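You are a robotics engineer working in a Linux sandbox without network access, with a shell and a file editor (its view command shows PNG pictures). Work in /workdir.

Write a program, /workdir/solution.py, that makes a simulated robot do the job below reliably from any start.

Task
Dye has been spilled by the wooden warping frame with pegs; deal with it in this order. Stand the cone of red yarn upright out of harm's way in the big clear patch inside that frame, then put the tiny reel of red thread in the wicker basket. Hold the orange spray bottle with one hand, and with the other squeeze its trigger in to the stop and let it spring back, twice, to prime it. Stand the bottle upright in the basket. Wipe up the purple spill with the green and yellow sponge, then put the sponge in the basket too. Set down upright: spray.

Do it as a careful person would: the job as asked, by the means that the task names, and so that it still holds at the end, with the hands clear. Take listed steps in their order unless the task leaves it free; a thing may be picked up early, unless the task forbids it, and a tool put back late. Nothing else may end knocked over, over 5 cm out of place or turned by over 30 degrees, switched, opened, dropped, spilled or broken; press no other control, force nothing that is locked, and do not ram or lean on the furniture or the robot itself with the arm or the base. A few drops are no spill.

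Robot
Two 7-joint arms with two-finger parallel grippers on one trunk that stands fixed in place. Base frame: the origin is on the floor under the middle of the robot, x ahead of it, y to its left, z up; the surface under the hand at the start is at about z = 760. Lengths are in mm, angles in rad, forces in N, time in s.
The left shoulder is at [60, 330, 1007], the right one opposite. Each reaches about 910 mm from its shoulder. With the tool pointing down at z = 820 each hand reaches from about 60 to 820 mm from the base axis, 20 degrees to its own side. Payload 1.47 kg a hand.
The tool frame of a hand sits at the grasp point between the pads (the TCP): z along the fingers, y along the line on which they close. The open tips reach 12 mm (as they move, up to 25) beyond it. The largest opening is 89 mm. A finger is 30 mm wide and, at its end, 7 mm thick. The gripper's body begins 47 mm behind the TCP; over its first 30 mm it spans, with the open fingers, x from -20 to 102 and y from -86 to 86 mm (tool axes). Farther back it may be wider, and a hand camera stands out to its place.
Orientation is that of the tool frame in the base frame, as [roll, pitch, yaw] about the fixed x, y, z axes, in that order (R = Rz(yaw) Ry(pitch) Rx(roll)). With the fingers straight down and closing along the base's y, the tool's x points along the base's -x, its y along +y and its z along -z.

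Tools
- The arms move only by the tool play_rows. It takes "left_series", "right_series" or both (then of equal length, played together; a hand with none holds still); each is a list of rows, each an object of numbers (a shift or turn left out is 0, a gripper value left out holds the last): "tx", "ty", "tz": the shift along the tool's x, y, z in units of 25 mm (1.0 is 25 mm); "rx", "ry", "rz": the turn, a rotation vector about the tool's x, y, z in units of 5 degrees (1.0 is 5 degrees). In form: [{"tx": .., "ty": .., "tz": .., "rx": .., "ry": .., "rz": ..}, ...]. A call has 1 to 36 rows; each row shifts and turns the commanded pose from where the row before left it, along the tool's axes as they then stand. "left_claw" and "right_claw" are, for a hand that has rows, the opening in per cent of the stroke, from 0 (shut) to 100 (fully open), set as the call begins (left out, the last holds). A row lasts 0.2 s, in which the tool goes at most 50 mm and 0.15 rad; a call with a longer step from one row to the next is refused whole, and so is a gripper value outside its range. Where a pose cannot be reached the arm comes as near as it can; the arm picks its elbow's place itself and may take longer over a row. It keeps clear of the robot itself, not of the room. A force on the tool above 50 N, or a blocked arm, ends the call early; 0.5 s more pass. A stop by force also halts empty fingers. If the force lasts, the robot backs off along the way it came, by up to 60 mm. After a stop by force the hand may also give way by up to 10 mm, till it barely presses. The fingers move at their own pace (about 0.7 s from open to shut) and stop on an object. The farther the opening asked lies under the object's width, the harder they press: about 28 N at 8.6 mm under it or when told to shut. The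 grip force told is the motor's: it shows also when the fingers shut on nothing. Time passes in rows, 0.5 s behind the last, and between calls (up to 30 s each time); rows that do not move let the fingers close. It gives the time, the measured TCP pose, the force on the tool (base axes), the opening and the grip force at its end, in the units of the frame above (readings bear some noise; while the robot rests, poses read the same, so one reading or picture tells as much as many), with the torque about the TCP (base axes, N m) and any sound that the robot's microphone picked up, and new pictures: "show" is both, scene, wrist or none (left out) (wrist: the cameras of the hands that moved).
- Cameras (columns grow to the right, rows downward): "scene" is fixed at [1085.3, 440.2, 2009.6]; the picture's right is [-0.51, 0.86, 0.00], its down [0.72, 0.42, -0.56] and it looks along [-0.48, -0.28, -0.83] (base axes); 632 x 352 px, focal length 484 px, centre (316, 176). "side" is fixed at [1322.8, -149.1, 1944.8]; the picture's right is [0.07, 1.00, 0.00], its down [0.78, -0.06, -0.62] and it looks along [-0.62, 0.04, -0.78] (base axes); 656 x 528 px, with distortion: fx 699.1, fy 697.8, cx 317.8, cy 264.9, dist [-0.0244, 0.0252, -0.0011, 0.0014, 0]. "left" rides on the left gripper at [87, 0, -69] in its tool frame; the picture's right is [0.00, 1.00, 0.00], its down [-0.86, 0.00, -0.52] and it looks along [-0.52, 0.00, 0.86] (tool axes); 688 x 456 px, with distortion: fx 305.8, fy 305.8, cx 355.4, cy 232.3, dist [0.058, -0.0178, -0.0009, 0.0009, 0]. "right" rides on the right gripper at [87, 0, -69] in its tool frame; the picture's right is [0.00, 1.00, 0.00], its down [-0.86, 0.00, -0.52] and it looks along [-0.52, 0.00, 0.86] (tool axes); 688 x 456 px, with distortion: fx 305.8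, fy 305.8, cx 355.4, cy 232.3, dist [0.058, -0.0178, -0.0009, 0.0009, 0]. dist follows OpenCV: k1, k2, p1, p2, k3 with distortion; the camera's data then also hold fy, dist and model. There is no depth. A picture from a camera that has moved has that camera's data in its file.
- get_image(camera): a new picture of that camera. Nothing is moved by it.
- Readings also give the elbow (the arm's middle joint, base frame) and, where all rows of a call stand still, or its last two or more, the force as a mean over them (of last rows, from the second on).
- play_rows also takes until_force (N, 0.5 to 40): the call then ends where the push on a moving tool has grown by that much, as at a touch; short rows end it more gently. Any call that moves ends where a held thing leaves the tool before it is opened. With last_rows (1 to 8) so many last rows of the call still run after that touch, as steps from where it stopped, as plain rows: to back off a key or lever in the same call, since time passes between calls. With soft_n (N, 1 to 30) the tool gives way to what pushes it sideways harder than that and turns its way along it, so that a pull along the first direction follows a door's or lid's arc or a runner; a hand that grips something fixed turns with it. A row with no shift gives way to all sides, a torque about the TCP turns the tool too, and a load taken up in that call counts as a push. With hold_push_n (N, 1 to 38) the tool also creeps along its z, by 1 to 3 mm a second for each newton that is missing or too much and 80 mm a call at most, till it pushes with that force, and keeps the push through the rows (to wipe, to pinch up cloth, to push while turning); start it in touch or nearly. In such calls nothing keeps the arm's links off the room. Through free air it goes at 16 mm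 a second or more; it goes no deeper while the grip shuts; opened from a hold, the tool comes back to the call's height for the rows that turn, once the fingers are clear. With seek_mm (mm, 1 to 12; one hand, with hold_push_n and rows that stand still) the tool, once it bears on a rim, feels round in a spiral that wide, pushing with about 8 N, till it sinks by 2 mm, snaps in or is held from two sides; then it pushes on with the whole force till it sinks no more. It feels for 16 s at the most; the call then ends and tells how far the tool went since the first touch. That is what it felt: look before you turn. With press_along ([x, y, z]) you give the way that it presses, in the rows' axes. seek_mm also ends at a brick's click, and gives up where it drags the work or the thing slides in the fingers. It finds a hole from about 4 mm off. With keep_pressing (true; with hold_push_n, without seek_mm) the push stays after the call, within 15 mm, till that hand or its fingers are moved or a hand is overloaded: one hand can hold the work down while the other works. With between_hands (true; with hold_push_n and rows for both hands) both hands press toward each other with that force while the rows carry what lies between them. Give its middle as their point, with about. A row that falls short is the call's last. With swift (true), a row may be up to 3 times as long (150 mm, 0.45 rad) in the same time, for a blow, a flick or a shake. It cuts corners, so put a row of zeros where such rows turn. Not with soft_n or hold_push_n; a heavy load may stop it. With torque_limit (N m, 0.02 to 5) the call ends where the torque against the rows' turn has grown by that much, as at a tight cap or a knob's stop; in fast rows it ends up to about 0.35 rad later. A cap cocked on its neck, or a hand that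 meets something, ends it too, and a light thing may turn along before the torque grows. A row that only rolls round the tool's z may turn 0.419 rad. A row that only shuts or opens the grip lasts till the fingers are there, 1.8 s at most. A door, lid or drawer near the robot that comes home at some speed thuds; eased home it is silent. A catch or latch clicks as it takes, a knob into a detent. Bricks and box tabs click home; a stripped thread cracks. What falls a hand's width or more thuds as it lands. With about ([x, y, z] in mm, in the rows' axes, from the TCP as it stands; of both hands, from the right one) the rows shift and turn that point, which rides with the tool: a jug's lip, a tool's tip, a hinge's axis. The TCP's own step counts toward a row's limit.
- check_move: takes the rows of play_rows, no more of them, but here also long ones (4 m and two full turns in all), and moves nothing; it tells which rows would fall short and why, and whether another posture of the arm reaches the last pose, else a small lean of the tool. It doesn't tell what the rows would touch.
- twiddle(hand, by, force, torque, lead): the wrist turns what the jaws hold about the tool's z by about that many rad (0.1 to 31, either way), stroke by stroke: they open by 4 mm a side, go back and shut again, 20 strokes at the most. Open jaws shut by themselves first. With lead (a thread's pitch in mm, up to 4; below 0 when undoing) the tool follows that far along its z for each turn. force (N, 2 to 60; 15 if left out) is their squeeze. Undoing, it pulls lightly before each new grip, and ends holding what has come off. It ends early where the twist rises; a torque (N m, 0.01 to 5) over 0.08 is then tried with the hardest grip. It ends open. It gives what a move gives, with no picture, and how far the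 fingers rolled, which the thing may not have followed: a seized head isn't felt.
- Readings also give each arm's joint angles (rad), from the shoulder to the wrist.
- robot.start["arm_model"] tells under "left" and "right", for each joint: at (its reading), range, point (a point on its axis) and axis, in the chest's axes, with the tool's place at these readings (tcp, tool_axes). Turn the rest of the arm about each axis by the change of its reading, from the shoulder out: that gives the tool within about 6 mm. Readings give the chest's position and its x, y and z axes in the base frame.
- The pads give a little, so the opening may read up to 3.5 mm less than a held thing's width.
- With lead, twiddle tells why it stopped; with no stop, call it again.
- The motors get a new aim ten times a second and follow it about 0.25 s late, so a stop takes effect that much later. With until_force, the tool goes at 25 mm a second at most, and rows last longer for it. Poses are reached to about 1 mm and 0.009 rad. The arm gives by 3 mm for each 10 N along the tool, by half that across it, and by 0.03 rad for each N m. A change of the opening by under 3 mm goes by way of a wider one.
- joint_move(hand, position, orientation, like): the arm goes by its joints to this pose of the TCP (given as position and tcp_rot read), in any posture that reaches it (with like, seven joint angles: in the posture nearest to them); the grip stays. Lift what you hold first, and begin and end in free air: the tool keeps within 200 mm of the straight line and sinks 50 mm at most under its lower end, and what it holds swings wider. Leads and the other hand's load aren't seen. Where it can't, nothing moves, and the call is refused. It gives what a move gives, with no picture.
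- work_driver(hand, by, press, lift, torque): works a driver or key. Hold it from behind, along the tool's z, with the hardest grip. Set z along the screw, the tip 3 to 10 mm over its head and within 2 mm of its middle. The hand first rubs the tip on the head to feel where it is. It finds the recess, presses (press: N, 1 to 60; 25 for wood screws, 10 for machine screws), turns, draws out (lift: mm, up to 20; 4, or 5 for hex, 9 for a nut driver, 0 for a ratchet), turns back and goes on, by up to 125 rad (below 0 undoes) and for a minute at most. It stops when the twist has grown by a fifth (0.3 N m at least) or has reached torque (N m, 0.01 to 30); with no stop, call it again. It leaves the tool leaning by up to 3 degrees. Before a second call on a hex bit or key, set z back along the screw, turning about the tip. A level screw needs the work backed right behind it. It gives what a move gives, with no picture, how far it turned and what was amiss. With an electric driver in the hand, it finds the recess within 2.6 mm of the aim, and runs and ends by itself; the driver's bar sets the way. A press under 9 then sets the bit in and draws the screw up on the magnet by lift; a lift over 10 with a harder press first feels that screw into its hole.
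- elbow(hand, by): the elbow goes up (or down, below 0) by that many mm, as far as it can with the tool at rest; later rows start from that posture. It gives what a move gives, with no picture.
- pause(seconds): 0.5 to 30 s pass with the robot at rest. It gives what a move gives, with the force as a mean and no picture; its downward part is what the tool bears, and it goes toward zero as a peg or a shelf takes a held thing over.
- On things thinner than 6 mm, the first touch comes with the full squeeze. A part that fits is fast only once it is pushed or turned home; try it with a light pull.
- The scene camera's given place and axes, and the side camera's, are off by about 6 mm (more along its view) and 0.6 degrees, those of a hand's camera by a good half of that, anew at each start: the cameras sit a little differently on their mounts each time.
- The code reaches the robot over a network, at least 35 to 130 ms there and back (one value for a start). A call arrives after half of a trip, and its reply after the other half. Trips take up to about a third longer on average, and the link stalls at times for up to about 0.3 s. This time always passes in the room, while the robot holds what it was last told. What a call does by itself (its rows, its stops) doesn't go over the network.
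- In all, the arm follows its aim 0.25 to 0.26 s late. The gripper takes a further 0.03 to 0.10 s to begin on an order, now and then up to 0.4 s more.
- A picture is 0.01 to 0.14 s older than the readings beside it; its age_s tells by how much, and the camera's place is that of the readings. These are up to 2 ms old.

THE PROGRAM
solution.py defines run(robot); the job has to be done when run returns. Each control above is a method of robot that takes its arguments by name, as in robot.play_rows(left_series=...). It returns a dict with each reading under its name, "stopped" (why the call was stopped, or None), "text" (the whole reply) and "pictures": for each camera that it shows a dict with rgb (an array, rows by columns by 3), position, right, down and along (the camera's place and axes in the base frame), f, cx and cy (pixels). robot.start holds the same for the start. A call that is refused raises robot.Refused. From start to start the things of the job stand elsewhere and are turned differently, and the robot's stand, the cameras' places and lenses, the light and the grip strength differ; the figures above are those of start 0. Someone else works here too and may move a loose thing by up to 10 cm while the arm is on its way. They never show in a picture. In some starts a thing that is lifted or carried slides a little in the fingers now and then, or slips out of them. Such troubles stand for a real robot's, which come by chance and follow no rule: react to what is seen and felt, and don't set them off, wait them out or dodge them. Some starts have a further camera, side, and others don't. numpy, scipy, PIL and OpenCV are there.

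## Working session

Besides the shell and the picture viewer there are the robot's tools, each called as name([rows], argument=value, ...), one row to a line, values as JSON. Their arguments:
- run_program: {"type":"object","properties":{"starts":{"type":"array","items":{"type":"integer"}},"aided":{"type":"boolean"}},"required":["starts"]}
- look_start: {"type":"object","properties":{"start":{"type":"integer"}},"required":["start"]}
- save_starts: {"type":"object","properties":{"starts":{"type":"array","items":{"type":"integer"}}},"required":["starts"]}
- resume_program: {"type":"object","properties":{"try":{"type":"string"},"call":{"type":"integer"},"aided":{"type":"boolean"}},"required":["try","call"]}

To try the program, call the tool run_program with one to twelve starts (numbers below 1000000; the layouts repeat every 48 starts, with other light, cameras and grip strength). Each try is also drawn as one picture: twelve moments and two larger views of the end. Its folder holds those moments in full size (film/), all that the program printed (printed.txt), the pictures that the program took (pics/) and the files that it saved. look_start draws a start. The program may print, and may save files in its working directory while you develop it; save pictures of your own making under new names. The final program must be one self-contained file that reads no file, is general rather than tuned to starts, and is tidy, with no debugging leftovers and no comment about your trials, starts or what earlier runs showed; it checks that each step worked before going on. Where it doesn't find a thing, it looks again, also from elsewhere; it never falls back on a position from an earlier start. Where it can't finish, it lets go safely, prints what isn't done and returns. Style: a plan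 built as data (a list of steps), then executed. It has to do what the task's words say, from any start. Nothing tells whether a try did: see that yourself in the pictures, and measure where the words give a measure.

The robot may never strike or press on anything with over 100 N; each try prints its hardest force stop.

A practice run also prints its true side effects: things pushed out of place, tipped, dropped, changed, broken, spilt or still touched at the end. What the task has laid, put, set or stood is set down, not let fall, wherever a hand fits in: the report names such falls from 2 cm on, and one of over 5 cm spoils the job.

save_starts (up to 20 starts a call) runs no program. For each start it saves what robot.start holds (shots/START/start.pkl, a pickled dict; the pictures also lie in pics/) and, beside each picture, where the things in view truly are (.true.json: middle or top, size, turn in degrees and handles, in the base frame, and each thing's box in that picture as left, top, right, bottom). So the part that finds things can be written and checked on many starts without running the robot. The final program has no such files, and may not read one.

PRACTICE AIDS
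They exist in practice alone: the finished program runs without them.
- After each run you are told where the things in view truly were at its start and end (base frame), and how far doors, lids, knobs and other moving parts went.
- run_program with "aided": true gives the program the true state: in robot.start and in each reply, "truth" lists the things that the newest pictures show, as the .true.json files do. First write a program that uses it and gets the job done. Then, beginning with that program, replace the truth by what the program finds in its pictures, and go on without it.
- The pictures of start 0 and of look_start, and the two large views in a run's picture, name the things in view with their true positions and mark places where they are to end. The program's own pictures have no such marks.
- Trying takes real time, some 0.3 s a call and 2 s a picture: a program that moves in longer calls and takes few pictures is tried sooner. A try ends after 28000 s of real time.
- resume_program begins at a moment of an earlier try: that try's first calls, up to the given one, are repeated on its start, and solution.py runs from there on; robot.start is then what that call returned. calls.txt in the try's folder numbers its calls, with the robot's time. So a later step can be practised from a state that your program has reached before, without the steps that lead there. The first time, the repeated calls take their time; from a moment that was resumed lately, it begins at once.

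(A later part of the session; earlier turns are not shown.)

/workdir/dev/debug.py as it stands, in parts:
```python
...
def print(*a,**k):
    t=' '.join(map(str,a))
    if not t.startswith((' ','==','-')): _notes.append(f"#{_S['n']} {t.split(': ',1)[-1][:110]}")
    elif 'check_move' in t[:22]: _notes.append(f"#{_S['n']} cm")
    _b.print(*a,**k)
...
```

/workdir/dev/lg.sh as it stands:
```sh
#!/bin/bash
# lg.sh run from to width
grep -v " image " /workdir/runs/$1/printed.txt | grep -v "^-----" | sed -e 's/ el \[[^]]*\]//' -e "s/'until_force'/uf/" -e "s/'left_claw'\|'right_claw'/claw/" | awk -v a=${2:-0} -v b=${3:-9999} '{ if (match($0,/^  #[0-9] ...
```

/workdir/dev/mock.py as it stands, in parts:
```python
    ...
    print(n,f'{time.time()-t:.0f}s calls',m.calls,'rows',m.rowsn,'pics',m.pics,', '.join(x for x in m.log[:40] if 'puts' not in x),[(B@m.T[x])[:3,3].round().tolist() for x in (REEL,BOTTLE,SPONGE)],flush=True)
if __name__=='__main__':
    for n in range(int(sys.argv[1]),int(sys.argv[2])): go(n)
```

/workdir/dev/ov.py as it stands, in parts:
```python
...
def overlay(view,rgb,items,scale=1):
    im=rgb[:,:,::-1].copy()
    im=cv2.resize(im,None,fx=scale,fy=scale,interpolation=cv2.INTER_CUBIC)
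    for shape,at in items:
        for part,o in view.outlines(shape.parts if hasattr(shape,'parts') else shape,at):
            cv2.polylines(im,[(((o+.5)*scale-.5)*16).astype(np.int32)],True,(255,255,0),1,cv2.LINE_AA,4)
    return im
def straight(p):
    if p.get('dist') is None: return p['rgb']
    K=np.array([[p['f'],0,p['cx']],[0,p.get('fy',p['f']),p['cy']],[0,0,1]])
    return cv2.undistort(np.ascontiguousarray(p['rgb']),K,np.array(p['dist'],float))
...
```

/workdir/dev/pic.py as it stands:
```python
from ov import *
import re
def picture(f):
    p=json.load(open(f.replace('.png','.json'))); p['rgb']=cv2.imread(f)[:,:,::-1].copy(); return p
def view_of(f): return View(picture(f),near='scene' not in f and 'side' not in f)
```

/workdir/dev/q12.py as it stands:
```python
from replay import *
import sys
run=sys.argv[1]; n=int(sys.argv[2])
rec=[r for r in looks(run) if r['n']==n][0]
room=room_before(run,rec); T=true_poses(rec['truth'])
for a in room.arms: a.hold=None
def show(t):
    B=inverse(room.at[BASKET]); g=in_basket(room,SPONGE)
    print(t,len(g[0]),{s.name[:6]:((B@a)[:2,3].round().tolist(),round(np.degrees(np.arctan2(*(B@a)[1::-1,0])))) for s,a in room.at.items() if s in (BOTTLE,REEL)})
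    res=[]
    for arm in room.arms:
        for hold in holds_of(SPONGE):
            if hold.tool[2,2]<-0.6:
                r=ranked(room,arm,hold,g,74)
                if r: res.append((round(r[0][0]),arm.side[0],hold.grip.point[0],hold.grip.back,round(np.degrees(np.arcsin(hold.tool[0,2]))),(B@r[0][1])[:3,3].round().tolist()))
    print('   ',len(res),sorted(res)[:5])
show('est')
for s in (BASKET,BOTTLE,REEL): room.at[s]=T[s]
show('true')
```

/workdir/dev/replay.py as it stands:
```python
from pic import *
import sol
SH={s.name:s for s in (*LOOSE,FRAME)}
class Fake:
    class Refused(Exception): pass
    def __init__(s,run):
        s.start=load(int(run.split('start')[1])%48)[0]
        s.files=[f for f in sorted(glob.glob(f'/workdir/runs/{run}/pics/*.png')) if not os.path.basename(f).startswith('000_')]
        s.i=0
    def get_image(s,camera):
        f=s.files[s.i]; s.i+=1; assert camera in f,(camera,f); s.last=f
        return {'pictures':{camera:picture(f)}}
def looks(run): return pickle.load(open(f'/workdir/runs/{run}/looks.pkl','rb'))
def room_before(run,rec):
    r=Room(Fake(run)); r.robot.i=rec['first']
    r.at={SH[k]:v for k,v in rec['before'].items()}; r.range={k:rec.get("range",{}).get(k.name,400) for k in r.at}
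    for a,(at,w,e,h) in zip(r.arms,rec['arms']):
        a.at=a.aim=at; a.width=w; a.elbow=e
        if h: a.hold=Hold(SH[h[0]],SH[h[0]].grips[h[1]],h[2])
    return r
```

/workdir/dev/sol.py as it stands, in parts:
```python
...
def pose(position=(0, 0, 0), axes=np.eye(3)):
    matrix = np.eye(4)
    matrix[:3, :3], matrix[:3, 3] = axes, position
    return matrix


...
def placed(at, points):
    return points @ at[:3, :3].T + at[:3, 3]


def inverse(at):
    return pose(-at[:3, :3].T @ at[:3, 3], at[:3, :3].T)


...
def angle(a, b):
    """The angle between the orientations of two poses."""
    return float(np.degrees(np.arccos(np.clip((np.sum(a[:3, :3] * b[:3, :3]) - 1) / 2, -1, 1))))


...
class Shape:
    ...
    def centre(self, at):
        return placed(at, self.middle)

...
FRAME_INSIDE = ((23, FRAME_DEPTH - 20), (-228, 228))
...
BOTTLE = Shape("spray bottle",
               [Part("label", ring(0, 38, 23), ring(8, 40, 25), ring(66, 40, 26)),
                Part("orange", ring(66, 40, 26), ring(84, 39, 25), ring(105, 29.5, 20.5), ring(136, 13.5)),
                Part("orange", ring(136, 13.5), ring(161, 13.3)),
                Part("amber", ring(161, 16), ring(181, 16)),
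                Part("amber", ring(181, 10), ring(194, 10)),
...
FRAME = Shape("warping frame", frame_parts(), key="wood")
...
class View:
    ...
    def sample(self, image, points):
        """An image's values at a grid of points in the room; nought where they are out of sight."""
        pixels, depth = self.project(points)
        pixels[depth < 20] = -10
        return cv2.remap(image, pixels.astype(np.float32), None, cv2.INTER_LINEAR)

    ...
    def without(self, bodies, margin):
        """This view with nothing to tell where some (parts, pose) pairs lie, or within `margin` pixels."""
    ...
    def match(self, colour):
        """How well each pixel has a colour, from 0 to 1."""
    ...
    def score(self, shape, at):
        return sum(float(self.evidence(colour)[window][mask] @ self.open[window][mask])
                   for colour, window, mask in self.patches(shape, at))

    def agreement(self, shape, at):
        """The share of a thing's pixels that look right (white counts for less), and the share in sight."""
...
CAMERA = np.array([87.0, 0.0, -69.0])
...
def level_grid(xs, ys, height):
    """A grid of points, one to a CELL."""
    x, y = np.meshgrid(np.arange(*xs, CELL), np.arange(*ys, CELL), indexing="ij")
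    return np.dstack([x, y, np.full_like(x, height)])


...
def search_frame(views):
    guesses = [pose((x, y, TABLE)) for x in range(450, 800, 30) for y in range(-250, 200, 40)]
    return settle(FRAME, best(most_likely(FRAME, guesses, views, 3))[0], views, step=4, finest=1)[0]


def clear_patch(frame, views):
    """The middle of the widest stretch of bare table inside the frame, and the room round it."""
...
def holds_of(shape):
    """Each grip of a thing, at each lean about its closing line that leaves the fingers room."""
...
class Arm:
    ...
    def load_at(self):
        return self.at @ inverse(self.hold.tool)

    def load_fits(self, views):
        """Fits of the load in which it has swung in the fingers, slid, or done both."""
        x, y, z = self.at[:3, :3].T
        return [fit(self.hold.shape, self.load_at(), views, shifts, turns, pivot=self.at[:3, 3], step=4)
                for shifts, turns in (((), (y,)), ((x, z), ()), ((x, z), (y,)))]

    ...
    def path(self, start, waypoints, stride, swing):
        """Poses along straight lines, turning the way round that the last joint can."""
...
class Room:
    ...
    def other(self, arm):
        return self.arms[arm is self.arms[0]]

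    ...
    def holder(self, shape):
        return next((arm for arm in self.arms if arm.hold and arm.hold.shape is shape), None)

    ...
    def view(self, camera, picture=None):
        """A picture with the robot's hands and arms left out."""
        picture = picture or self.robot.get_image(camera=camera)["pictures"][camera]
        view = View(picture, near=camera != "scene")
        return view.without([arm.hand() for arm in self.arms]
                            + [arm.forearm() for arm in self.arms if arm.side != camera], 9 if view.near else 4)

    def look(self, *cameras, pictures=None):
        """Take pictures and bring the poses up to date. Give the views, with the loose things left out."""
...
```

```bash
cd /workdir/dev; grep -n "^==" ../runs/022_start26/printed.txt | tail -2; grep -v " image " ../runs/022_start26/printed.txt | awk '/== put the sponge/{f=1} f&&/^  #/{print $1; exit}'; ./lg.sh 022_start26 135 200 200
```

```text
150:== wipe up the spill
193:== put the sponge in the basket
#168
 #136 t=292 l 2r {claw: 94.4} at [348,509,1096] tilt 0 w 84.4 g 0 F [-0.1,0.3,0.0] [fingers <take] 
 #137 t=298 l 23r at [249,16,1033] tilt 0 w 84.4 g 0 F [-0.3,0.1,-0.2] [move <travel] 
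 look ('left',) 0.5s: bottle[278,306,880] e[3,-4,0] a-6; basket[304,277,804] e[-6,1,0] a-0; sponge[255,12,776] e[2,3,0] a1 
 #139 t=299 l 1r at [254,12,1034] tilt 0 w 84.4 g 0 F [-0.1,0.6,0.5] [move <come_to] 
 #140 t=307 l 36r {uf: 6.0} at [254,14,858] tilt 0 w 84.4 g 0 F [0.3,-0.5,0.0] [move <feel] 
 #141 t=308 l 2r {uf: 6.0} at [254,13,848] tilt 0 w 84.4 g 0 F [0.3,0.6,-0.6] [move <feel] 
 look ('left',) 0.1s: sponge[254,11,776] e[1,2,0] a1 
 #143 t=311 l 10r {uf: 6.0} at [253,12,802] tilt 0 w 84.4 g 0 F [-0.3,-0.1,0.2] [move <feel] 
 look ('left',) 0.1s: sponge[254,11,776] e[1,2,0] a1 
 #145 t=312 l 2r {claw: 40.4} at [254,11,805] tilt 0 w 39.5 g 8 F [-0.7,0.4,6.2] [fingers <take] 
 #146 t=314 l 3r at [253,14,819] tilt 0 w 37.9 g 5 F [-0.4,-0.5,-0.4] [move <take_for] 
 #147 t=317 l 12r at [473,-13,834] tilt 0 w 37.9 g 5 F [0.9,0.8,-0.7] [move <travel] 
 #148 t=319 l 18r {uf: 3.0} at [473,-14,811] tilt 0 w 38.4 g 5 F [-0.4,0.2,2.9] [move <wipe] TOUCH10
 #149 t=323 l 13r {'hold_push_n': 6.0} at [411,-120,806] tilt 1 w 38.8 g 7 F [2.3,2.7,5.4] [move <wipe] 
 #150 t=324 l 2r {'hold_push_n': 6.0} at [396,-116,807] tilt 0 w 38.8 g 7 F [3.6,0.5,5.4] [move <wipe] 
 #151 t=327 l 13r {'hold_push_n': 6.0} at [455,-8,805] tilt 1 w 38.8 g 7 F [-1.8,-3.6,6.9] [move <wipe] 
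 #152 t=328 l 2r {'hold_push_n': 6.0} at [446,5,806] tilt 0 w 38.8 g 6 F [2.2,-4.4,6.5] [move <wipe] 
 #153 t=331 l 13r {'hold_push_n': 6.0} at [383,-100,805] tilt 1 w 38.8 g 7 F [2.1,4.0,5.7] [move <wipe] 
 #154 t=334 l 13r {'hold_push_n': 6.0} at [441,-2,805] tilt 1 w 38.8 g 7 F [-1.8,-3.9,5.9] [move <wipe] 
 #155 t=335 l 2r {'hold_push_n': 6.0} at [457,-3,804] tilt 1 w 39.2 g 8 F [-4.1,-1.2,7.9] [move <wipe] 
 #156 t=338 l 13r {'hold_push_n': 6.0} at [401,-109,805] tilt 1 w 38.9 g 7 F [2.4,3.7,6.9] [move <wipe] 
 #157 t=339 l 2r {'hold_push_n': 6.0} at [407,-122,805] tilt 1 w 39.2 g 7 F [-1.0,3.7,5.8] [move <wipe] 
 #158 t=343 l 13r {'hold_push_n': 6.0} at [472,-19,805] tilt 1 w 38.7 g 7 F [-2.5,-3.8,6.3] [move <wipe] 
 #159 t=344 l 5r at [473,-14,842] tilt 0 w 38.0 g 5 F [-0.4,-0.6,0.0] [move <wipe] 
 #161 t=347 l 11r at [403,-28,962] tilt 15 w 38.0 g 4 F [-0.7,-0.6,-0.8] [move <travel] 
 refit d[3,-3,-12] a0
 look ('left',) 0.1s: sponge*[410,-36,926] sl15 e[-1,1,-2] HOLD CHANGED 
 look ('right',) 0.1s: sponge*[410,-36,926] sl15 e[-1,1,-2] 
 done cpu 5s dye 0 patch [693,99,760]
== put the sponge in the basket
 look ('scene','left','right') 0.4s: cone[698,100,847] e[-1,3,0]; bottle[278,306,880] e[3,-4,0] a-6; basket[304,277,804] e[-6,1,0] a-0; sponge*[410,-36,926] sl15 e[-1,1,-2] 
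 #168 t=352 l 12r at [348,0,828] tilt 0 w 38.0 g 5 F [1.4,-0.2,0.0] [move <travel] 
 look ('left',) 0.1s: sponge*[349,0,791] e[-2,2,-2] a1 
 #171 t=354 l 4r at [348,0,828] tilt 0 w 38.0 g 5 F [0.3,-0.4,-0.4] [move <travel] 
 #172 t=357 l 18r {uf: 3.0} at [348,0,811] tilt 0 w 38.6 g 5 F [0.5,-0.1,2.0] [move <lower] TOUCH12
 #173 t=359 l 2r {claw: 94.4} at [347,0,810] tilt 0 w 83.5 g 0 F [-1.1,0.7,-0.2] [fingers <let_go] 
 #174 t=361 l 7r at [348,0,867] tilt 0 w 83.5 g 0 F [-0.2,-0.2,0.8] [move <leave] 
 #176 t=364 l 11r at [347,-1,1028] tilt 0 w 83.5 g 0 F [1.3,0.3,0.0] [move <back_off] 
 look ('left',) 0.1s: basket[304,277,804] e[-6,1,0] a-0; sponge[348,3,776] e[-1,3,0] a0 
 #179 t=366 l 2r {claw: 94.4} at [347,-2,1028] tilt 0 w 83.5 g 0 F [-0.7,-0.1,-0.4] [fingers <take] 
 #180 t=368 l 4r at [347,2,1030] tilt 0 w 83.5 g 0 F [0.1,-0.7,0.7] [move <travel] 
 look ('left',) 0.1s: basket[304,277,804] e[-6,1,0] a-0; sponge[348,3,776] e[-1,3,0] a2 
 #182 t=369 l 1r at [346,2,1030] tilt 0 w 83.5 g 0 F [-0.1,-0.1,-0.2] [move <come_to] 
 #183 t=376 l 36r {uf: 6.0} at [348,3,854] tilt 0 w 83.5 g 0 F [-1.0,0.8,0.6] [move <feel] 
 #184 t=378 l 3r {uf: 6.0} at [347,2,839] tilt 0 w 83.5 g 0 F [-0.3,0.1,-0.1] [move <feel] 
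 look ('left',) 0.1s: sponge[348,2,776] e[-1,2,0] a0 
 #186 t=380 l 10r {uf: 6.0} at [349,2,792] tilt 0 w 83.5 g 0 F [0.5,-0.1,0.7] [move <feel] 
 look ('left',) 0.1s: sponge[348,2,776] e[-1,2,0] a0 
 #188 t=382 l 2r {claw: 40.4} at [349,1,795] tilt 0 w 39.9 g 10 F [-0.4,-0.2,5.7] [fingers <take] 
 #189 t=383 l 3r at [349,2,810] tilt 0 w 39.1 g 9 F [0.2,0.8,-0.5] [move <take_for] 
 #191 t=386 l 4r at [349,0,807] tilt 0 w 39.1 g 8 F [-0.1,0.4,-0.4] [move <travel] 
 refit d[0,0,-10] a0
 look ('left',) 0.1s: sponge*[349,0,781] e[-2,1,-2] a0 HOLD CHANGED 
 #194 t=388 l 4r at [349,0,816] tilt 0 w 39.1 g 8 F [-0.3,0.1,-0.8] [move <travel] 
 #195 t=391 l 18r {uf: 3.0} at [350,0,799] tilt 0 w 39.1 g 9 F [0.2,-0.1,2.2] [move <lower] TOUCH12
 #196 t=392 l 2r {claw: 94.4} at [350,1,799] tilt 0 w 84.5 g 0 F [0.1,-0.1,-0.5] [fingers <let_go] 
 #197 t=394 l 7r at [350,1,854] tilt 0 w 84.5 g 0 F [-0.5,0.1,-0.7] [move <leave] 
 #199 t=397 l 12r at [351,1,1030] tilt 0 w 84.5 g 0 F [-0.2,0.3,-0.8] [move <back_off] 
 look ('left',) 0.1s: basket[304,277,804] e[-6,1,0] a-0; sponge[351,3,776] e[0,3,0] a0 
```

```bash
cd /workdir/dev; ./lg.sh 022_start26 116 135 250; python3 - <<'E'
from replay import *
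print([r['n'] for r in looks('022_start26')][20:45])
E
python3 q12.py 022_start26 177; ./lg.sh 022_start26 305 320 250
```

```text
 #116 t=239 r 6r at [407,-144,1134] tilt 90 w 89.1 g 0 F [-0.2,0.1,0.4] [move <prime] 
 #117 t=242 r 15r at [353,-509,1098] tilt 0 w 89.1 g 0 F [-0.1,-0.6,1.4] [move <travel] 
 done cpu 4s dye 4804 patch [693,99,760]
== stand the spray bottle in the basket
 #119 t=262 l 21r {uf: 4.0} at [261,305,1084] tilt 0 w 23.9 g 24 F [0.4,0.7,-5.4] [move <travel] 
 look ('left',) 0.1s: bottle*[270,316,984] e[1,2,3] a0; basket[307,275,804] e[-6,-1,0] a-1; sponge[258,11,776] e[5,2,0] a1 
 #122 t=264 l 4r {uf: 4.0} at [267,304,1084] tilt 1 w 23.9 g 24 F [0.3,-0.2,-5.5] [move <travel] 
 #123 t=269 l 18r {uf: 4.0} at [267,303,996] tilt 1 w 23.9 g 24 F [-0.4,0.6,-5.2] [move <lower] 
 #124 t=271 l 18r {uf: 3.0} at [267,302,984] tilt 0 w 23.9 g 24 F [0.2,-0.4,-4.4] [move <lower] TOUCH8
 #125 t=273 l 2r {claw: 78.7} at [267,302,984] tilt 1 w 70.6 g 0 F [0.2,0.6,0.3] [fingers <let_go] 
 #126 t=274 l 4r at [267,302,1030] tilt 0 w 70.6 g 0 F [0.6,0.6,-0.3] [move <back_off] 
 look ('left',) 0.1s: bottle[273,311,880] e[-2,1,0] a-1; basket[304,277,804] e[-6,1,0] a-0; reel[272,241,790] e[-5,2,0] 
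 done cpu 1s dye 4804 patch [693,99,760]
== wipe up the spill
 #128 t=277 l 9r at [349,508,1096] tilt 0 w 70.6 g 0 F [0.0,-0.1,0.0] [move <travel] 
 #129 elbow {'hand': 'left','by': 28.200000000000045} -> [-40,345,1286] 
 #131 t=283 r 19r at [405,-78,1072] tilt 15 w 89.1 g 0 F [0.3,0.7,-0.2] [move <travel] 
 look ('right',) 0.1s: basket[304,277,804] e[-6,1,0] a-0; sponge[258,11,776] e[5,2,0] a1; reel[272,241,790] e[-5,2,0] 
 look ('left',) 0.2s: bottle[273,311,880] e[-2,1,0] a-1; basket[304,277,804] e[-6,1,0] a-0; sponge[246,15,776] e[-7,6,0] a7 
 #134 t=291 r 19r at [349,-511,1099] tilt 0 w 89.1 g 0 F [-1.0,-0.4,0.2] [move <travel] 
[87, 92, 95, 97, 120, 127, 132, 133, 138, 142, 144, 162, 163, 166, 169, 177, 181, 185, 187, 192, 200, 204, 208, 210, 215]
est 0 {'spray ': ([-31.0, 26.0], 39), 'reel o': ([-36.0, -33.0], -135)}
    0 []
true 580 {'spray ': ([31.0, 38.0], -45), 'reel o': ([-33.0, 37.0], -36)}
    43 [(91, 'l', 0, 25, 0, [-14.0, -20.0, 28.0]), (97, 'l', -15, 25, 0, [-18.0, -18.0, 22.0]), (97, 'l', 0, 25, 20, [-20.0, -20.0, 28.0]), (98, 'l', 15, 25, 10, [-14.0, -20.0, 28.0]), (102, 'l', 0, 25, 10, [-18.0, -18.0, 22.0])]
 #305 t=551 l 1r {uf: 6.0} at [352,2,791] tilt 0 w 83.9 g 0 F [-0.1,0.0,0.3] [move <feel] 
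 #306 t=552 l 2r {claw: 40.4} at [352,1,795] tilt 0 w 39.9 g 10 F [-0.3,0.7,5.2] [fingers <take] 
 #307 t=554 l 3r at [350,1,810] tilt 0 w 39.2 g 9 F [-0.7,0.7,0.0] [move <take_for] 
put the sponge in the basket: the sponge could not be taken
 refit d[0,0,-10] a0
 look ('scene','left','right') 0.3s: cone[698,100,847] e[-1,3,0]; bottle[278,306,880] e[3,-4,0] a-6; basket[304,277,804] e[-6,1,0] a-0; sponge*[350,1,784] e[-1,1,-2] a-0 HOLD CHANGED 
 #312 t=556 l 4r at [350,0,817] tilt 0 w 39.2 g 8 F [-0.3,0.6,-0.6] [move <travel] 
 look ('left',) 0.1s: sponge*[350,0,791] e[-1,1,-2] a0 
 #315 t=559 l 4r at [350,0,817] tilt 0 w 39.2 g 8 F [-0.4,0.2,0.2] [move <travel] 
 #316 t=562 l 18r {uf: 3.0} at [350,0,799] tilt 0 w 39.7 g 9 F [-0.3,-0.2,2.4] [move <lower] TOUCH12
 #317 t=563 l 2r {claw: 94.4} at [350,0,799] tilt 0 w 84.4 g 0 F [-0.3,0.3,0.3] [fingers <let_go] 
 #318 t=565 l 7r at [351,-1,854] tilt 0 w 84.4 g 0 F [-0.1,-0.2,0.3] [move <leave] 
 #320 t=568 l 12r at [350,0,1029] tilt 0 w 84.4 g 0 F [0.9,0.7,-0.4] [move <back_off] 
 look ('left',) 0.1s: basket[304,277,804] e[-6,1,0] a-0; sponge[350,4,776] e[-1,4,0] a0 
```

```bash
cd /workdir/dev; ./lg.sh 022_start37 88 116 220; ls ../runs/022_start37/film; ls ../runs/022_start37/pics | grep png | sed -n 30,46p | tr '\n' ' '
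```

```text
 #88 t=185 l 2r {uf: 6.0} at [492,12,975] tilt 10 w 70.2 g 0 F [0.0,-0.9,0.2] [move <feel] 
 #89 t=187 l 2r {claw: 0.0} at [492,12,975] tilt 10 w 24.1 g 28 F [0.4,0.2,0.1] [fingers <take] 
 #90 t=188 l 3r at [493,12,992] tilt 10 w 24.1 g 28 F [-0.1,-0.2,-5.3] [move <take_for] 
 #91 t=194 l 8r {uf: 4.0} at [400,-49,990] tilt 10 w 24.1 g 28 F [0.6,-0.1,-6.1] [move <travel] 
 #92 t=195 r 2r {claw: 100.0} at [349,-512,1098] tilt 0 w 88.9 g 0 F [-0.5,0.9,0.0] [fingers <prime] 
 #93 t=199 r 17r at [412,-136,932] tilt 90 w 88.9 g 0 F [-0.3,0.2,-1.3] [move <prime] 
 refit d[7,0,13] a1
 #95 t=200 r 3r at [420,-109,946] tilt 90 w 88.9 g 0 F [1.0,0.5,0.4] [move <prime] 
 #96 t=203 r 12r {uf: 6.0} at [422,-69,945] tilt 90 w 88.9 g 0 F [0.3,-0.5,-1.1] [move <feel] TOUCH11
 #97 t=204 r 2r {claw: 100.0} at [422,-70,945] tilt 90 w 88.9 g 1 F [1.0,-0.7,-0.2] [fingers <prime] 
 #98 t=206 r 6r at [414,-139,932] tilt 90 w 88.9 g 0 F [0.3,-1.3,1.0] [move <prime] 
 refit d[0,0,1] a0
 #100 t=208 r 6r at [412,-139,1131] tilt 90 w 88.9 g 0 F [0.6,-0.5,0.4] [move <prime] 
 #101 t=211 r 15r at [348,-510,1100] tilt 0 w 88.9 g 0 F [0.6,0.1,-0.7] [move <travel] 
prime the spray bottle: the right hand touched something
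 look ('scene','left','right') 0.4s: cone[774,59,847] e[0,5,0]; bottle*[418,-45,902] e[6,0,14] a-0; basket[374,257,804] e[-2,6,0] a0; sponge[311,38,776] e[0,6,0] a1; reel[332,221,790] e[-1,4,0] 
 #105 t=215 l 5r {uf: 4.0} at [437,-45,976] tilt 9 w 24.1 g 28 F [-0.6,-0.6,-5.9] [move <travel] 
 #106 t=216 r 2r {claw: 100.0} at [348,-510,1100] tilt 0 w 88.9 g 0 F [0.9,0.3,0.3] [fingers <prime] 
 #107 t=220 r 17r at [454,-134,931] tilt 90 w 88.9 g 0 F [-0.5,0.2,-0.2] [move <prime] 
 refit d[-2,0,-3] a1
 #109 t=221 r 3r at [454,-104,928] tilt 90 w 88.9 g 0 F [1.5,0.2,0.1] [move <prime] 
 #110 t=224 r 12r {uf: 6.0} at [455,-65,928] tilt 90 w 88.9 g 0 F [0.6,-0.6,-0.6] [move <feel] TOUCH10
 #111 t=224 r 2r {claw: 100.0} at [455,-65,928] tilt 90 w 88.9 g 1 F [0.4,-0.8,-0.3] [fingers <prime] 
 #112 t=226 r 6r at [456,-136,933] tilt 90 w 88.9 g 0 F [-0.4,0.1,0.0] [move <prime] 
 refit d[1,0,1] a0
 #114 t=228 r 6r at [456,-136,1132] tilt 90 w 88.9 g 0 F [0.1,-0.8,0.2] [move <prime] 
 #115 t=232 r 15r at [348,-511,1100] tilt 0 w 88.9 g 0 F [0.5,-0.1,-0.2] [move <travel] 
prime the spray bottle: the right hand touched something
 look ('scene','left','right') 0.5s: cone[774,59,847] e[0,5,0]; bottle*[451,-40,884] e[4,1,11] a-0; basket[374,257,804] e[-2,6,0] a0; sponge[311,38,776] e[0,6,0] a1; reel[333,221,790] e[0,4,0] 
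00_0s.png
01_20s.png
02_65s.png
03_86s.png
04_106s.png
05_127s.png
06_174s.png
07_206s.png
08_232s.png
09_270s.png
10_305s.png
11_344s.png
101_left.png 104_left.png 112_right.png 118_right.png 121_scene.png 122_left.png 123_right.png 127_right.png 133_right.png 136_scene.png 137_left.png 138_right.png 142_right.png 148_right.png 151_scene.png 152_left.png 153_right.png 
```

```bash
cd /workdir/dev; ./lg.sh 022_start38 17 30 200; ./lg.sh 022_start38 66 94 200; ./lg.sh 022_start41 0 30 200 | grep -i "cone\|patch" | cut -c1-160
```

```text
 #17 t=38 l 2r {uf: 6.0} at [430,110,910] tilt 20 w 88.9 g 0 F [0.2,-0.1,0.7] [move <feel] 
 #18 t=40 l 2r {claw: 0.0} at [430,110,911] tilt 20 w 64.3 g 23 F [0.3,0.1,-0.2] [fingers <take] 
 #19 t=41 l 3r at [430,111,928] tilt 20 w 64.3 g 23 F [-0.1,-1.0,-1.2] [move <take_for] 
 #21 t=43 l 25r {uf: 4.0} at [464,108,928] tilt 20 w 61.5 g 22 F [-1.1,0.9,1.8] [move <travel] TOUCH3
stand the cone of red yarn in the frame's clear patch: the cone of red yarn touched something on its way
 #22 t=44 l 13r {uf: 3.0} at [463,108,928] tilt 20 w 61.5 g 23 F [1.0,-0.6,0.3] [move <let_down] TOUCH2
 #23 t=46 l 2r {claw: 100.0} at [463,108,928] tilt 20 w 88.9 g 0 F [-0.4,0.3,0.0] [fingers <let_go] 
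 #24 t=48 l 7r at [462,108,1030] tilt 20 w 88.9 g 0 F [0.2,0.2,-0.8] [move <back_off] 
 #26 t=50 l 10r at [356,303,1038] tilt 0 w 88.9 g 0 F [-0.4,0.1,0.0] [move <travel] 
 look ('left',) 0.1s: basket[314,310,804] e[2,2,0] a-0; sponge[296,72,776] e[2,0,0] a0 
 #28 t=54 l 15r at [348,512,1103] tilt 0 w 88.9 g 0 F [0.3,-0.2,1.2] [move <travel] 
 look ('scene','left','right') 0.3s: cone[464,107,847] e[10,-6,0]; bottle[313,-98,872] e[-1,-3,0] a0; basket[314,310,804] e[2,2,0] a-0; sponge[296,72,776] e[2,0,0] a0; reel[307,-306,782] e[1,-7,0] 
 #67 t=128 r 2r {claw: 67.4} at [311,-296,1030] tilt 10 w 59.9 g 0 F [0.5,-0.6,0.4] [fingers <take] 
 #68 t=130 r 5r at [372,-296,1031] tilt 10 w 59.9 g 0 F [0.2,-0.5,-0.1] [move <travel] 
 look ('right',) 0.1s: bottle[312,-90,872] e[-2,5,0] a-6; reel[364,-294,782] e[-1,2,0] 
 #70 t=131 r 1r at [370,-294,1030] tilt 10 w 59.9 g 0 F [0.5,-0.5,0.0] [move <come_to] 
 #71 t=138 r 36r {uf: 6.0} at [371,-294,849] tilt 10 w 59.9 g 0 F [0.5,-0.3,-0.1] [move <feel] 
 look ('right',) 0.1s: reel[363,-295,782] e[-2,1,0] 
 #73 t=141 r 9r {uf: 6.0} at [367,-294,806] tilt 10 w 59.9 g 0 F [0.7,-1.0,0.4] [move <feel] 
 look ('right',) 0.1s: reel[361,-295,782] e[-4,1,0] 
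 #75 t=142 r 2r {claw: 0.0} at [367,-294,807] tilt 10 w 27.5 g 23 F [-0.4,-0.3,1.4] [fingers <take] 
 #76 t=144 r 3r at [368,-295,823] tilt 10 w 27.5 g 23 F [1.1,-0.6,-1.0] [move <take_for] 
 #78 t=150 r 28r at [440,62,819] tilt 10 w 0.2 g 19 F [-0.9,0.4,0.7] [move <travel] 
 #79 t=151 r 2r {claw: 0.0} at [440,62,819] tilt 10 w 0.2 g 19 F [0.2,0.7,0.3] [fingers <check_grip] STOP stopped in row 1 (right hand): the held thing left the tool; the commanded pose is now the mea
put the reel of red thread in the basket: the reel of red thread slipped out of the fingers
 #80 t=152 r 2r {claw: 61.8} at [440,62,819] tilt 10 w 55.2 g 0 F [-0.1,0.3,0.3] [fingers <recover] 
 #81 t=156 r 15r at [439,62,1032] tilt 10 w 55.2 g 0 F [-0.6,0.4,0.3] [move <back_off] 
 #82 t=160 r 18r at [350,-510,1099] tilt 0 w 55.2 g 0 F [-0.1,0.5,-0.1] [move <travel] 
 #84 t=164 l 15r at [348,310,1040] tilt 0 w 89.0 g 0 F [0.9,-0.5,0.0] [move <travel] 
 look ('left',) 0.1s: basket[314,310,804] e[2,2,0] a-0; sponge[296,74,776] e[2,2,0] a-0 
 #86 t=168 l 15r at [352,508,1100] tilt 0 w 89.0 g 0 F [-0.3,-1.3,0.4] [move <travel] 
 look ('scene','left','right') 0.8s: bottle[312,-90,872] e[-2,5,0] a-6; basket[314,310,804] e[2,2,0] a-0; sponge[296,74,776] e[2,2,0] a-0; reel[530,109,774] sl90 e[2,5,0] Tsl90 
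 #91 t=171 l 2r {claw: 67.4} at [352,508,1100] tilt 0 w 60.0 g 0 F [0.2,0.2,0.1] [fingers <take] 
 #92 t=175 l 16r at [508,114,1031] tilt 40 w 60.0 g 0 F [-0.1,-0.4,-0.3] [move <travel] 
 look ('left',) 0.1s: cone[680,95,847] e[3,1,0]; reel[529,106,774] sl90 e[1,2,0] Tsl90 
 #94 t=176 l 1r at [508,114,1031] tilt 40 w 60.0 g 0 F [0.1,-0.2,-0.7] [move <back_off] 
put the reel of red thread in the basket: there is no way to take the reel of red thread
 look ('scene','left','right') 3.2s: cone[524,126,847] e[-1,1,0]; bottle[436,-317,872] e[-4,-1,0] a-1; basket[385,306,804] e[-3,-1,0] a-0; sponge[385,-40,776] e
 look ('scene','left','right') 0.4s: cone[524,126,847] e[-1,1,0]; bottle[436,-317,872] e[-4,-1,0] a-1; basket[385,306,804] e[-3,-1,0] a-0; sponge[385,-40,776] e
 done cpu 5s dye 4980 patch [817,178,760]
== stand the cone of red yarn in the frame's clear patch
 look ('left',) 0.1s: cone[526,123,847] e[1,-2,0]; basket[385,306,804] e[-3,-1,0] a-0; sponge[385,-40,776] e[-3,1,0] a0; reel[460,-190,782] e[-2,1,0] 
 look ('left',) 0.1s: cone[527,122,847] e[2,-3,0]; sponge[390,-43,776] e[2,-2,0] a1 
 look ('left',) 0.1s: cone[527,122,847] e[2,-3,0]; sponge[390,-43,776] e[2,-2,0] a1 
 look ('left',) 0.1s: cone*[816,178,921] e[2,-1,0] 
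 look ('left',) 0.0s: cone[816,179,847] e[2,-1,0] 
 done cpu 1s dye 4980 patch [817,178,760]
 look ('scene','left','right') 0.3s: cone[816,179,847] e[2,-1,0]; bottle[436,-317,872] e[-4,-1,0] a-1; basket[385,306,804] e[-3,-1,0] a-0; sponge[390,-43,776] e
```

```bash
cd /workdir/dev; cat q10.py; ls -t q*.py t*.py | head -8; grep -l clear_patch *.py; python3 q10.py 022_start37 94 2>&1 | tail -5; grep -h "^ *done.* patch" ../runs/02[012]*/printed.txt -m1 | awk '{print $7,$8}' | tr -d '[,' | paste -sd';' 
```

```text
from replay import *
import sys
run=sys.argv[1]; ims=[]
for n in map(int,sys.argv[2:]):
    rec=[r for r in looks(run) if r['n']==n][0]
    room=room_before(run,rec); vs=[]
    for c in rec['cams']: vs.append((room.view(c),picture(room.robot.last)))
    arm=[a for a in room.arms if a.hold][0]; v,p=vs[rec['cams'].index(arm.side)]; sh=arm.hold.shape
    at=arm.load_at(); fits=arm.load_fits([v])
    print(v.score(sh,at),v.agreement(sh,at),[(round(s),round(angle(a,at)),(sh.centre(a)-sh.centre(at)).round().tolist(),np.round(v.agreement(sh,a),2).tolist()) for a,s in fits])
    m=(255*np.dstack([v.match('white'),v.match('amber'),v.match(sh.key)])*v.open[...,None]).astype(np.uint8)
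    ims.append(np.hstack([a[60:,200:520] for a in (overlay(v,straight(p),[(sh,at)]),overlay(v,straight(p),[(sh,best(fits)[0])]),m)]))
cv2.imwrite('r.png',np.vstack(ims))
q13.py
q12.py
q11.py
q10.py
q9.py
q8.py
q7.py
q6.py
mock.py
sol.py
t3.py
Traceback (most recent call last):
  File "/workdir/dev/q10.py", line 5, in <module>
    rec=[r for r in looks(run) if r['n']==n][0]
        ~~~~~~~~~~~~~~~~~~~~~~~~~~~~~~~~~~~~^^^
IndexError: list index out of range
742 54;735 58;799 109;737 103;788 50;693 56;821 73;729 6;687 109;683 -7;693 115;737 55;737 103;691 57;802 15;692 98;752 51;794 54;792 -10;731 4;691 65;789 57;687 59;800 59;803 12;693 99;794 54;794 -6;733 3;744 53;805 60;773 57;687 98;689 55;747 49;817 178
```

```bash
cd /workdir/dev; cat > q14.py <<'E'
# side sightings of the held bottle: run, look n before, picture files
from replay import *
import sys
run=sys.argv[1]; rec=[r for r in looks(run) if r['n']==int(sys.argv[2])][0]
room=room_before(run,rec); holder=[a for a in room.arms if a.hold][0]; arm=room.other(holder)
holder.hold=min(holds_of(BOTTLE),key=lambda h:angle(h.tool,holder.hold.tool))
f=f'/workdir/runs/{run}/pics/{sys.argv[3]}.png'; p=picture(f)
cam=np.array([p['right'],p['down'],p['along']]); rel=np.array([[0,1,0],[-.857,0,-.515],[-.515,0,.857]])
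R=Rotation.from_matrix(cam.T@rel).as_matrix(); arm.at=pose(np.array(p['position'])-R@CAMERA,R); arm.width=89
print(arm.at[:3,3],holder.load_at()[:3,3])
v=room.view(arm.side,p); at=holder.load_at(); fits=holder.load_fits([v])
print(v.score(BOTTLE,at),v.agreement(BOTTLE,at),[(round(s),round(angle(a,at)),(BOTTLE.centre(a)-BOTTLE.centre(at)).round().tolist(),np.round(v.agreement(BOTTLE,a),2).tolist()) for a,s in fits])
m=(255*np.dstack([v.match('white'),v.match('amber'),v.match('orange')])*(0.3+0.7*v.open[...,None])).astype(np.uint8)
cv2.imwrite('r.png',np.hstack([a[:,150:550] for a in (straight(p),overlay(v,straight(p),[(BOTTLE,at)]),overlay(v,straight(p),[(BOTTLE,fits[-1][0])]),m)]))
E
python3 -c "
from replay import *
print([r['n'] for r in looks('022_start37')])"; python3 q14.py 022_start37 104 118_right
```

```text
[0, 7, 11, 14, 16, 21, 27, 31, 35, 38, 40, 45, 52, 57, 61, 64, 66, 71, 77, 82, 85, 87, 104, 118, 132, 146, 160, 174, 188, 194]
[ 413.83809275 -139.99904205  933.0761209 ] [400.929023   -43.55614765 775.01462483]
7001.6146240234375 (0.6284301494529664, 0.6456692913385826) [(7596, 1, [3.0, -0.0, 0.0], [0.64, 0.65]), (10153, 0, [6.0, -0.0, 12.0], [0.66, 0.57]), (10257, 2, [6.0, -0.0, 13.0], [0.65, 0.56])]
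```

View /workdir/dev/r.png

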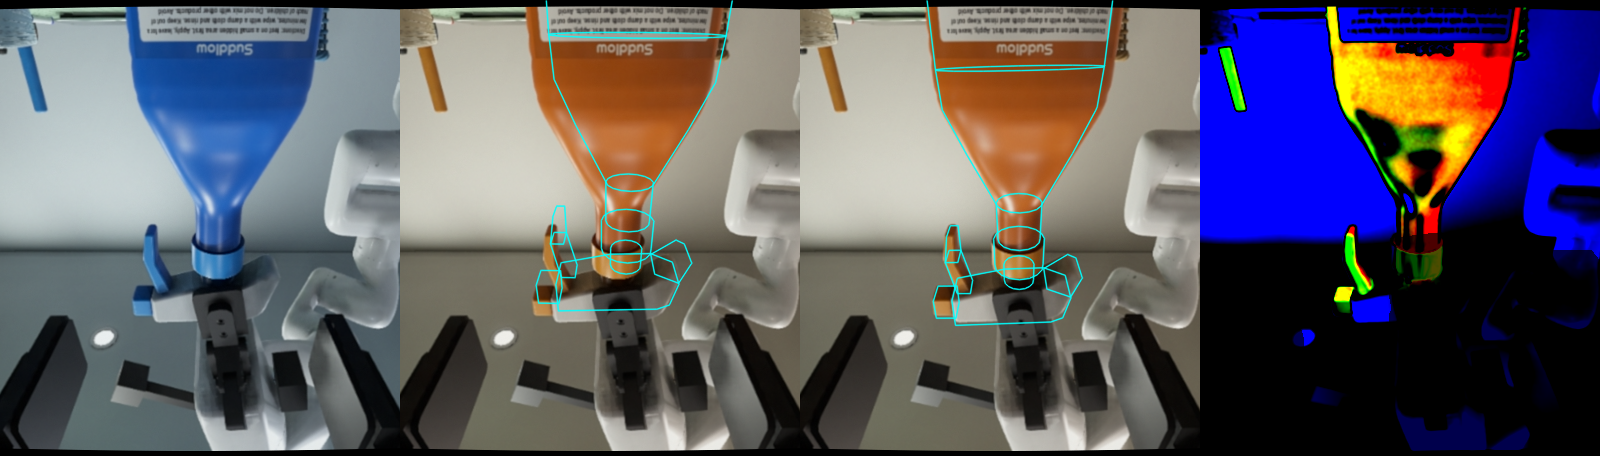

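```bash
cd /workdir/dev; cat > q15.py <<'E'
from replay import *
import sys
def patch_of(run,draw=False):
    L=looks(run); views=[]
    for rec in L[:2]:
        room=room_before(run,rec)
        views+=room.look(*rec['cams'],pictures=room.robot.start['pictures'] if rec['start'] else None) if not rec['start'] else room.look(*rec['cams'],pictures={c:picture(f'/workdir/runs/{run}/pics/000_{c}.png') if os.path.exists(f'/workdir/runs/{run}/pics/000_{c}.png') else room.robot.start['pictures'][c] for c in rec['cams']})
    F=search_frame(views); close=[v for v in views if v.near]
    return F,close,L
if __name__=='__main__':
  ims=[]
  for run in sys.argv[1:]:
    F,close,L=patch_of(run); p,free=clear_patch(F,close)
    print(run,F[:2,3].round(),placed(inverse(F),p).round(),free)
    grid=placed(F,level_grid(*FRAME_INSIDE,0)); row=[]
    for v in close:
        b=v.without([(FRAME.parts,F)],5).open
        im=np.dstack([v.sample(v.value,grid)]*3)*255; im[...,2]=np.maximum(im[...,2],(v.sample(v.saturation,grid)>0.3)*200); im[v.sample(b,grid)<.5]*=0.3
        im[...,0]=np.maximum(im[...,0],255*(v.sample(b*(v.value>=0.45),grid)>.5))
        row.append(cv2.resize(np.clip(im,0,255).astype(np.uint8)[::-1,::-1],None,fx=1.6,fy=1.6))
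    ims.append(np.hstack(row))
  cv2.imwrite('r.png',np.vstack(ims))
E
ls ../runs/022_start41/pics | head -12 | tr '\n' ' '; python3 q15.py 022_start41 022_start37 022_start26
```

```text
000_left.json 000_left.png 000_right.json 000_right.png 000_scene.json 000_scene.png 000_side.json 000_side.png 007_scene.json 007_scene.png 008_left.json 008_left.png 022_start41 [680.   8.] [137. 170.   0.] 56.66357421875
022_start37 [631. -53.] [141. 112.   0.] 116.995361328125
022_start26 [580.   0.] [113.  99.   0.] 94.0
```

View /workdir/dev/r.png

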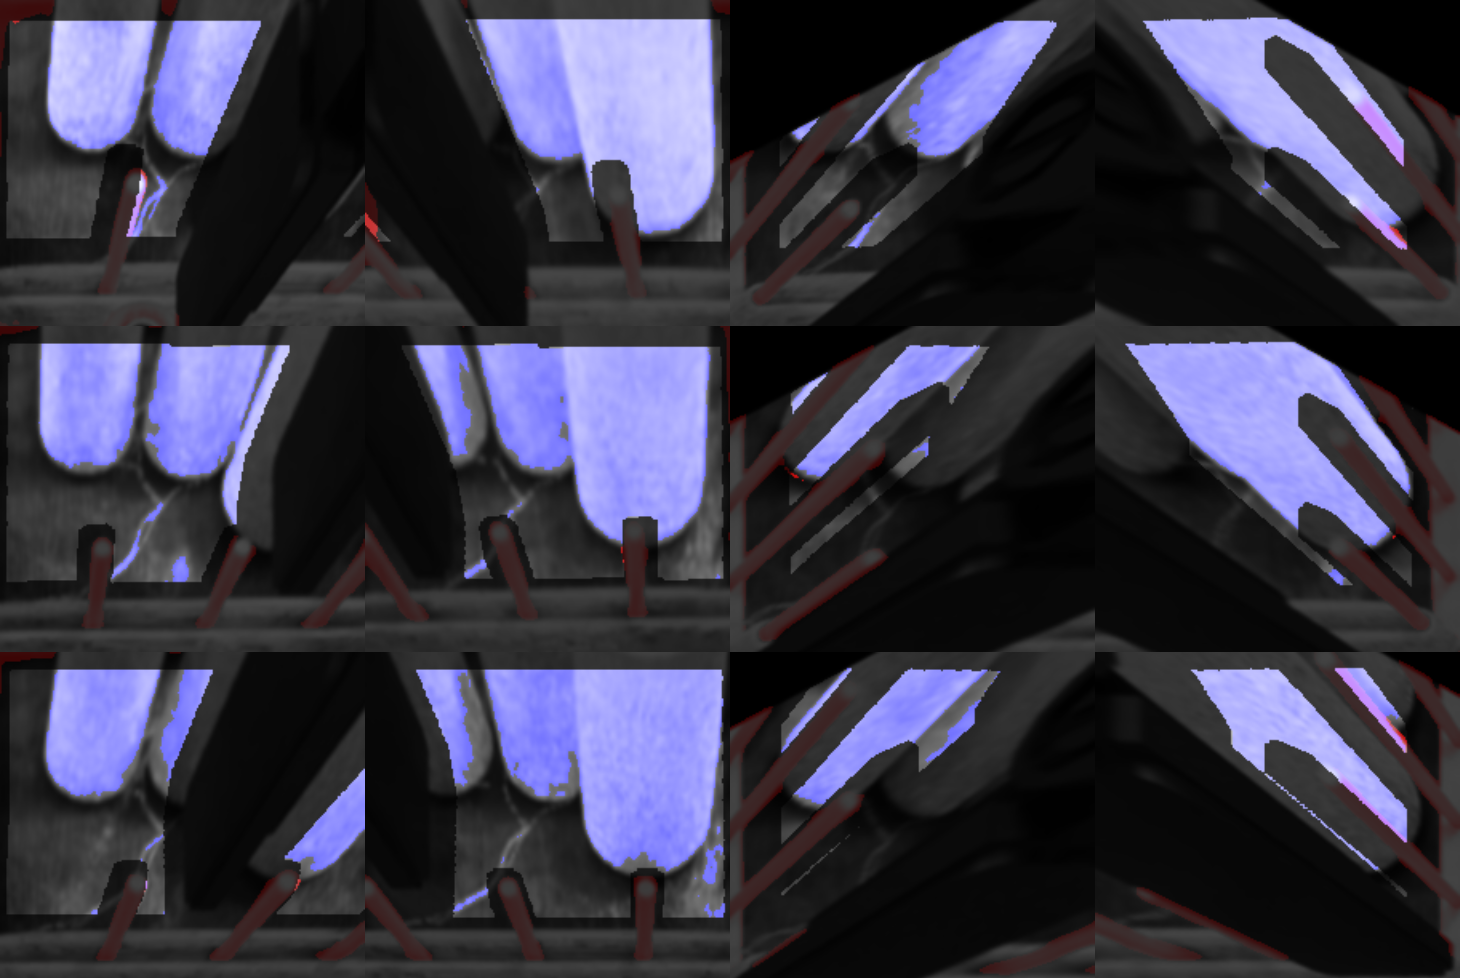

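```bash
cd /workdir/dev; ./lg.sh 022_start35 42 108 170 | grep -v "claw: 67\|claw: 61\|elbow\|\[move <travel\] *$" | sed -E 's/(cone|bottle|basket|sponge)\[[^;]*;//g'
```

```text
 #43 t=96 l 2r {claw: 0.0} at [306,-270,802] tilt 40 w 27.6 g 25 F [0.0,0.4,-0.4] [fingers <take] 
 #44 t=97 l 3r at [305,-269,818] tilt 40 w 27.6 g 24 F [-0.2,0.5,0.7] [move <take_for] 
 #46 t=101 l 27r at [321,-17,925] tilt 40 w 0.0 g 21 F [0.5,-0.3,0.2] [move <travel] STOP stopped in row 18 (left hand): the held thing left the tool; the commanded pose 
 #47 t=102 l 2r {claw: 0.0} at [320,-18,925] tilt 40 w 0.0 g 20 F [0.2,-0.4,0.5] [fingers <check_grip] 
put the reel of red thread in the basket: the reel of red thread slipped out of the fingers
 #49 t=106 l 8r at [320,-17,1030] tilt 40 w 55.3 g 0 F [0.7,-0.4,-0.6] [move <back_off] 
 look ('left',) 0.2s:  sponge[341,36,776] e[-2,1,0] a-1 
 look ('scene','left','right') 0.8s:     reel
 look ('left',) 0.1s:   reel[318,-112,774] sl90 e[1,0,0] Tsl90 
 #62 t=125 l 1r at [319,-107,1028] tilt 10 w 60.7 g 0 F [0.0,0.0,0.3] [move <come_to] 
 #63 t=133 l 36r {uf: 6.0} at [320,-108,854] tilt 10 w 60.7 g 0 F [0.0,-0.2,0.1] [move <feel] 
 #64 t=134 l 2r {uf: 6.0} at [319,-108,844] tilt 10 w 60.7 g 0 F [0.6,0.5,-0.2] [move <feel] 
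 look ('left',) 0.2s:  reel[318,-111,774] sl90 e[1,1,0] Tsl90 
 #66 t=137 l 10r {uf: 6.0} at [319,-107,799] tilt 10 w 60.7 g 0 F [0.3,0.3,1.3] [move <feel] 
 look ('left',) 0.1s: reel[318,-110,774] sl90 e[1,2,0] Tsl90 
 #68 t=138 l 2r {claw: 0.0} at [319,-107,799] tilt 10 w 16.9 g 25 F [0.2,-0.3,-0.2] [fingers <take] 
 #69 t=139 l 3r at [319,-107,816] tilt 10 w 16.9 g 25 F [-0.4,0.5,0.5] [move <take_for] 
 look ('left',) 0.1s:  reel*[388,277,887] sl90 e[1,0,-1] Tsl90 
 #75 t=152 l 19r {uf: 4.0} at [384,265,823] tilt 31 w 0.0 g 16 F [0.5,-0.3,0.7] [move <lower] STOP stopped in row 19 (left hand): the held thing left the tool; the comman
 #76 t=152 l 2r {claw: 0.0} at [384,265,823] tilt 31 w 0.0 g 16 F [0.8,0.3,0.1] [fingers <check_grip] 
put the reel of red thread in the basket: the reel of red thread slipped out of the fingers
 #78 t=157 l 14r at [385,265,1030] tilt 31 w 55.1 g 0 F [0.0,0.4,-0.1] [move <back_off] 
 look ('left',) 0.3s:   reel[322,271,782] sl90 e[2,2,0] Tsl90 
 look ('scene','left','right') 0.3s:     reel[3
 done cpu 6s dye 4924 patch [744,53,760]
== prime the spray bottle
 #88 t=168 r 2r {claw: 78.7} at [350,-510,1101] tilt 0 w 70.2 g 0 F [0.4,0.2,0.9] [fingers <take] 
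 look ('right',) 0.1s: bottle[455,-383,872] e[3,-4,0] a-0 
 #91 t=171 r 1r at [461,-387,1045] tilt 20 w 70.2 g 0 F [-0.4,0.2,-0.2] [move <come_to] 
 #92 t=173 r 6r {uf: 6.0} at [461,-387,1020] tilt 20 w 70.2 g 0 F [1.0,0.6,-0.9] [move <feel] 
 look ('right',) 0.1s: bottle[454,-383,872] e[2,-4,0] a-0 
 #94 t=176 r 10r {uf: 6.0} at [460,-387,976] tilt 20 w 70.2 g 0 F [-0.6,0.2,-0.1] [move <feel] 
 look ('right',) 0.1s: bottle[451,-382,872] e[-1,-3,0] a0 
 #96 t=177 r 1r {uf: 6.0} at [457,-386,976] tilt 20 w 70.2 g 0 F [-0.3,-0.8,0.8] [move <feel] 
 #97 t=178 r 2r {claw: 0.0} at [457,-386,976] tilt 20 w 23.8 g 25 F [0.3,0.6,0.1] [fingers <take] 
 #98 t=179 r 3r at [457,-386,993] tilt 20 w 23.8 g 25 F [0.5,0.4,-5.1] [move <take_for] 
 look ('right',) 0.1s: bottle*[490,46,888] e[1,0,1] a-0;  reel[322,271,782] sl90 e[2,2,0] Tsl90 
 #104 t=203 r 18r {uf: 3.0} at [497,49,976] tilt 20 w 23.8 g 25 F [0.6,0.3,-4.4] [move <lower] TOUCH10
 #105 t=204 r 2r {claw: 78.7} at [496,49,976] tilt 20 w 70.0 g 0 F [0.5,0.5,0.1] [fingers <let_go] 
 #106 t=206 r 4r at [496,49,1029] tilt 20 w 70.0 g 0 F [0.1,-0.1,-0.5] [move <back_off] 
 look ('right',) 0.1s:   reel[322,271,782] sl90 e[2,2,0] Tsl90 
```

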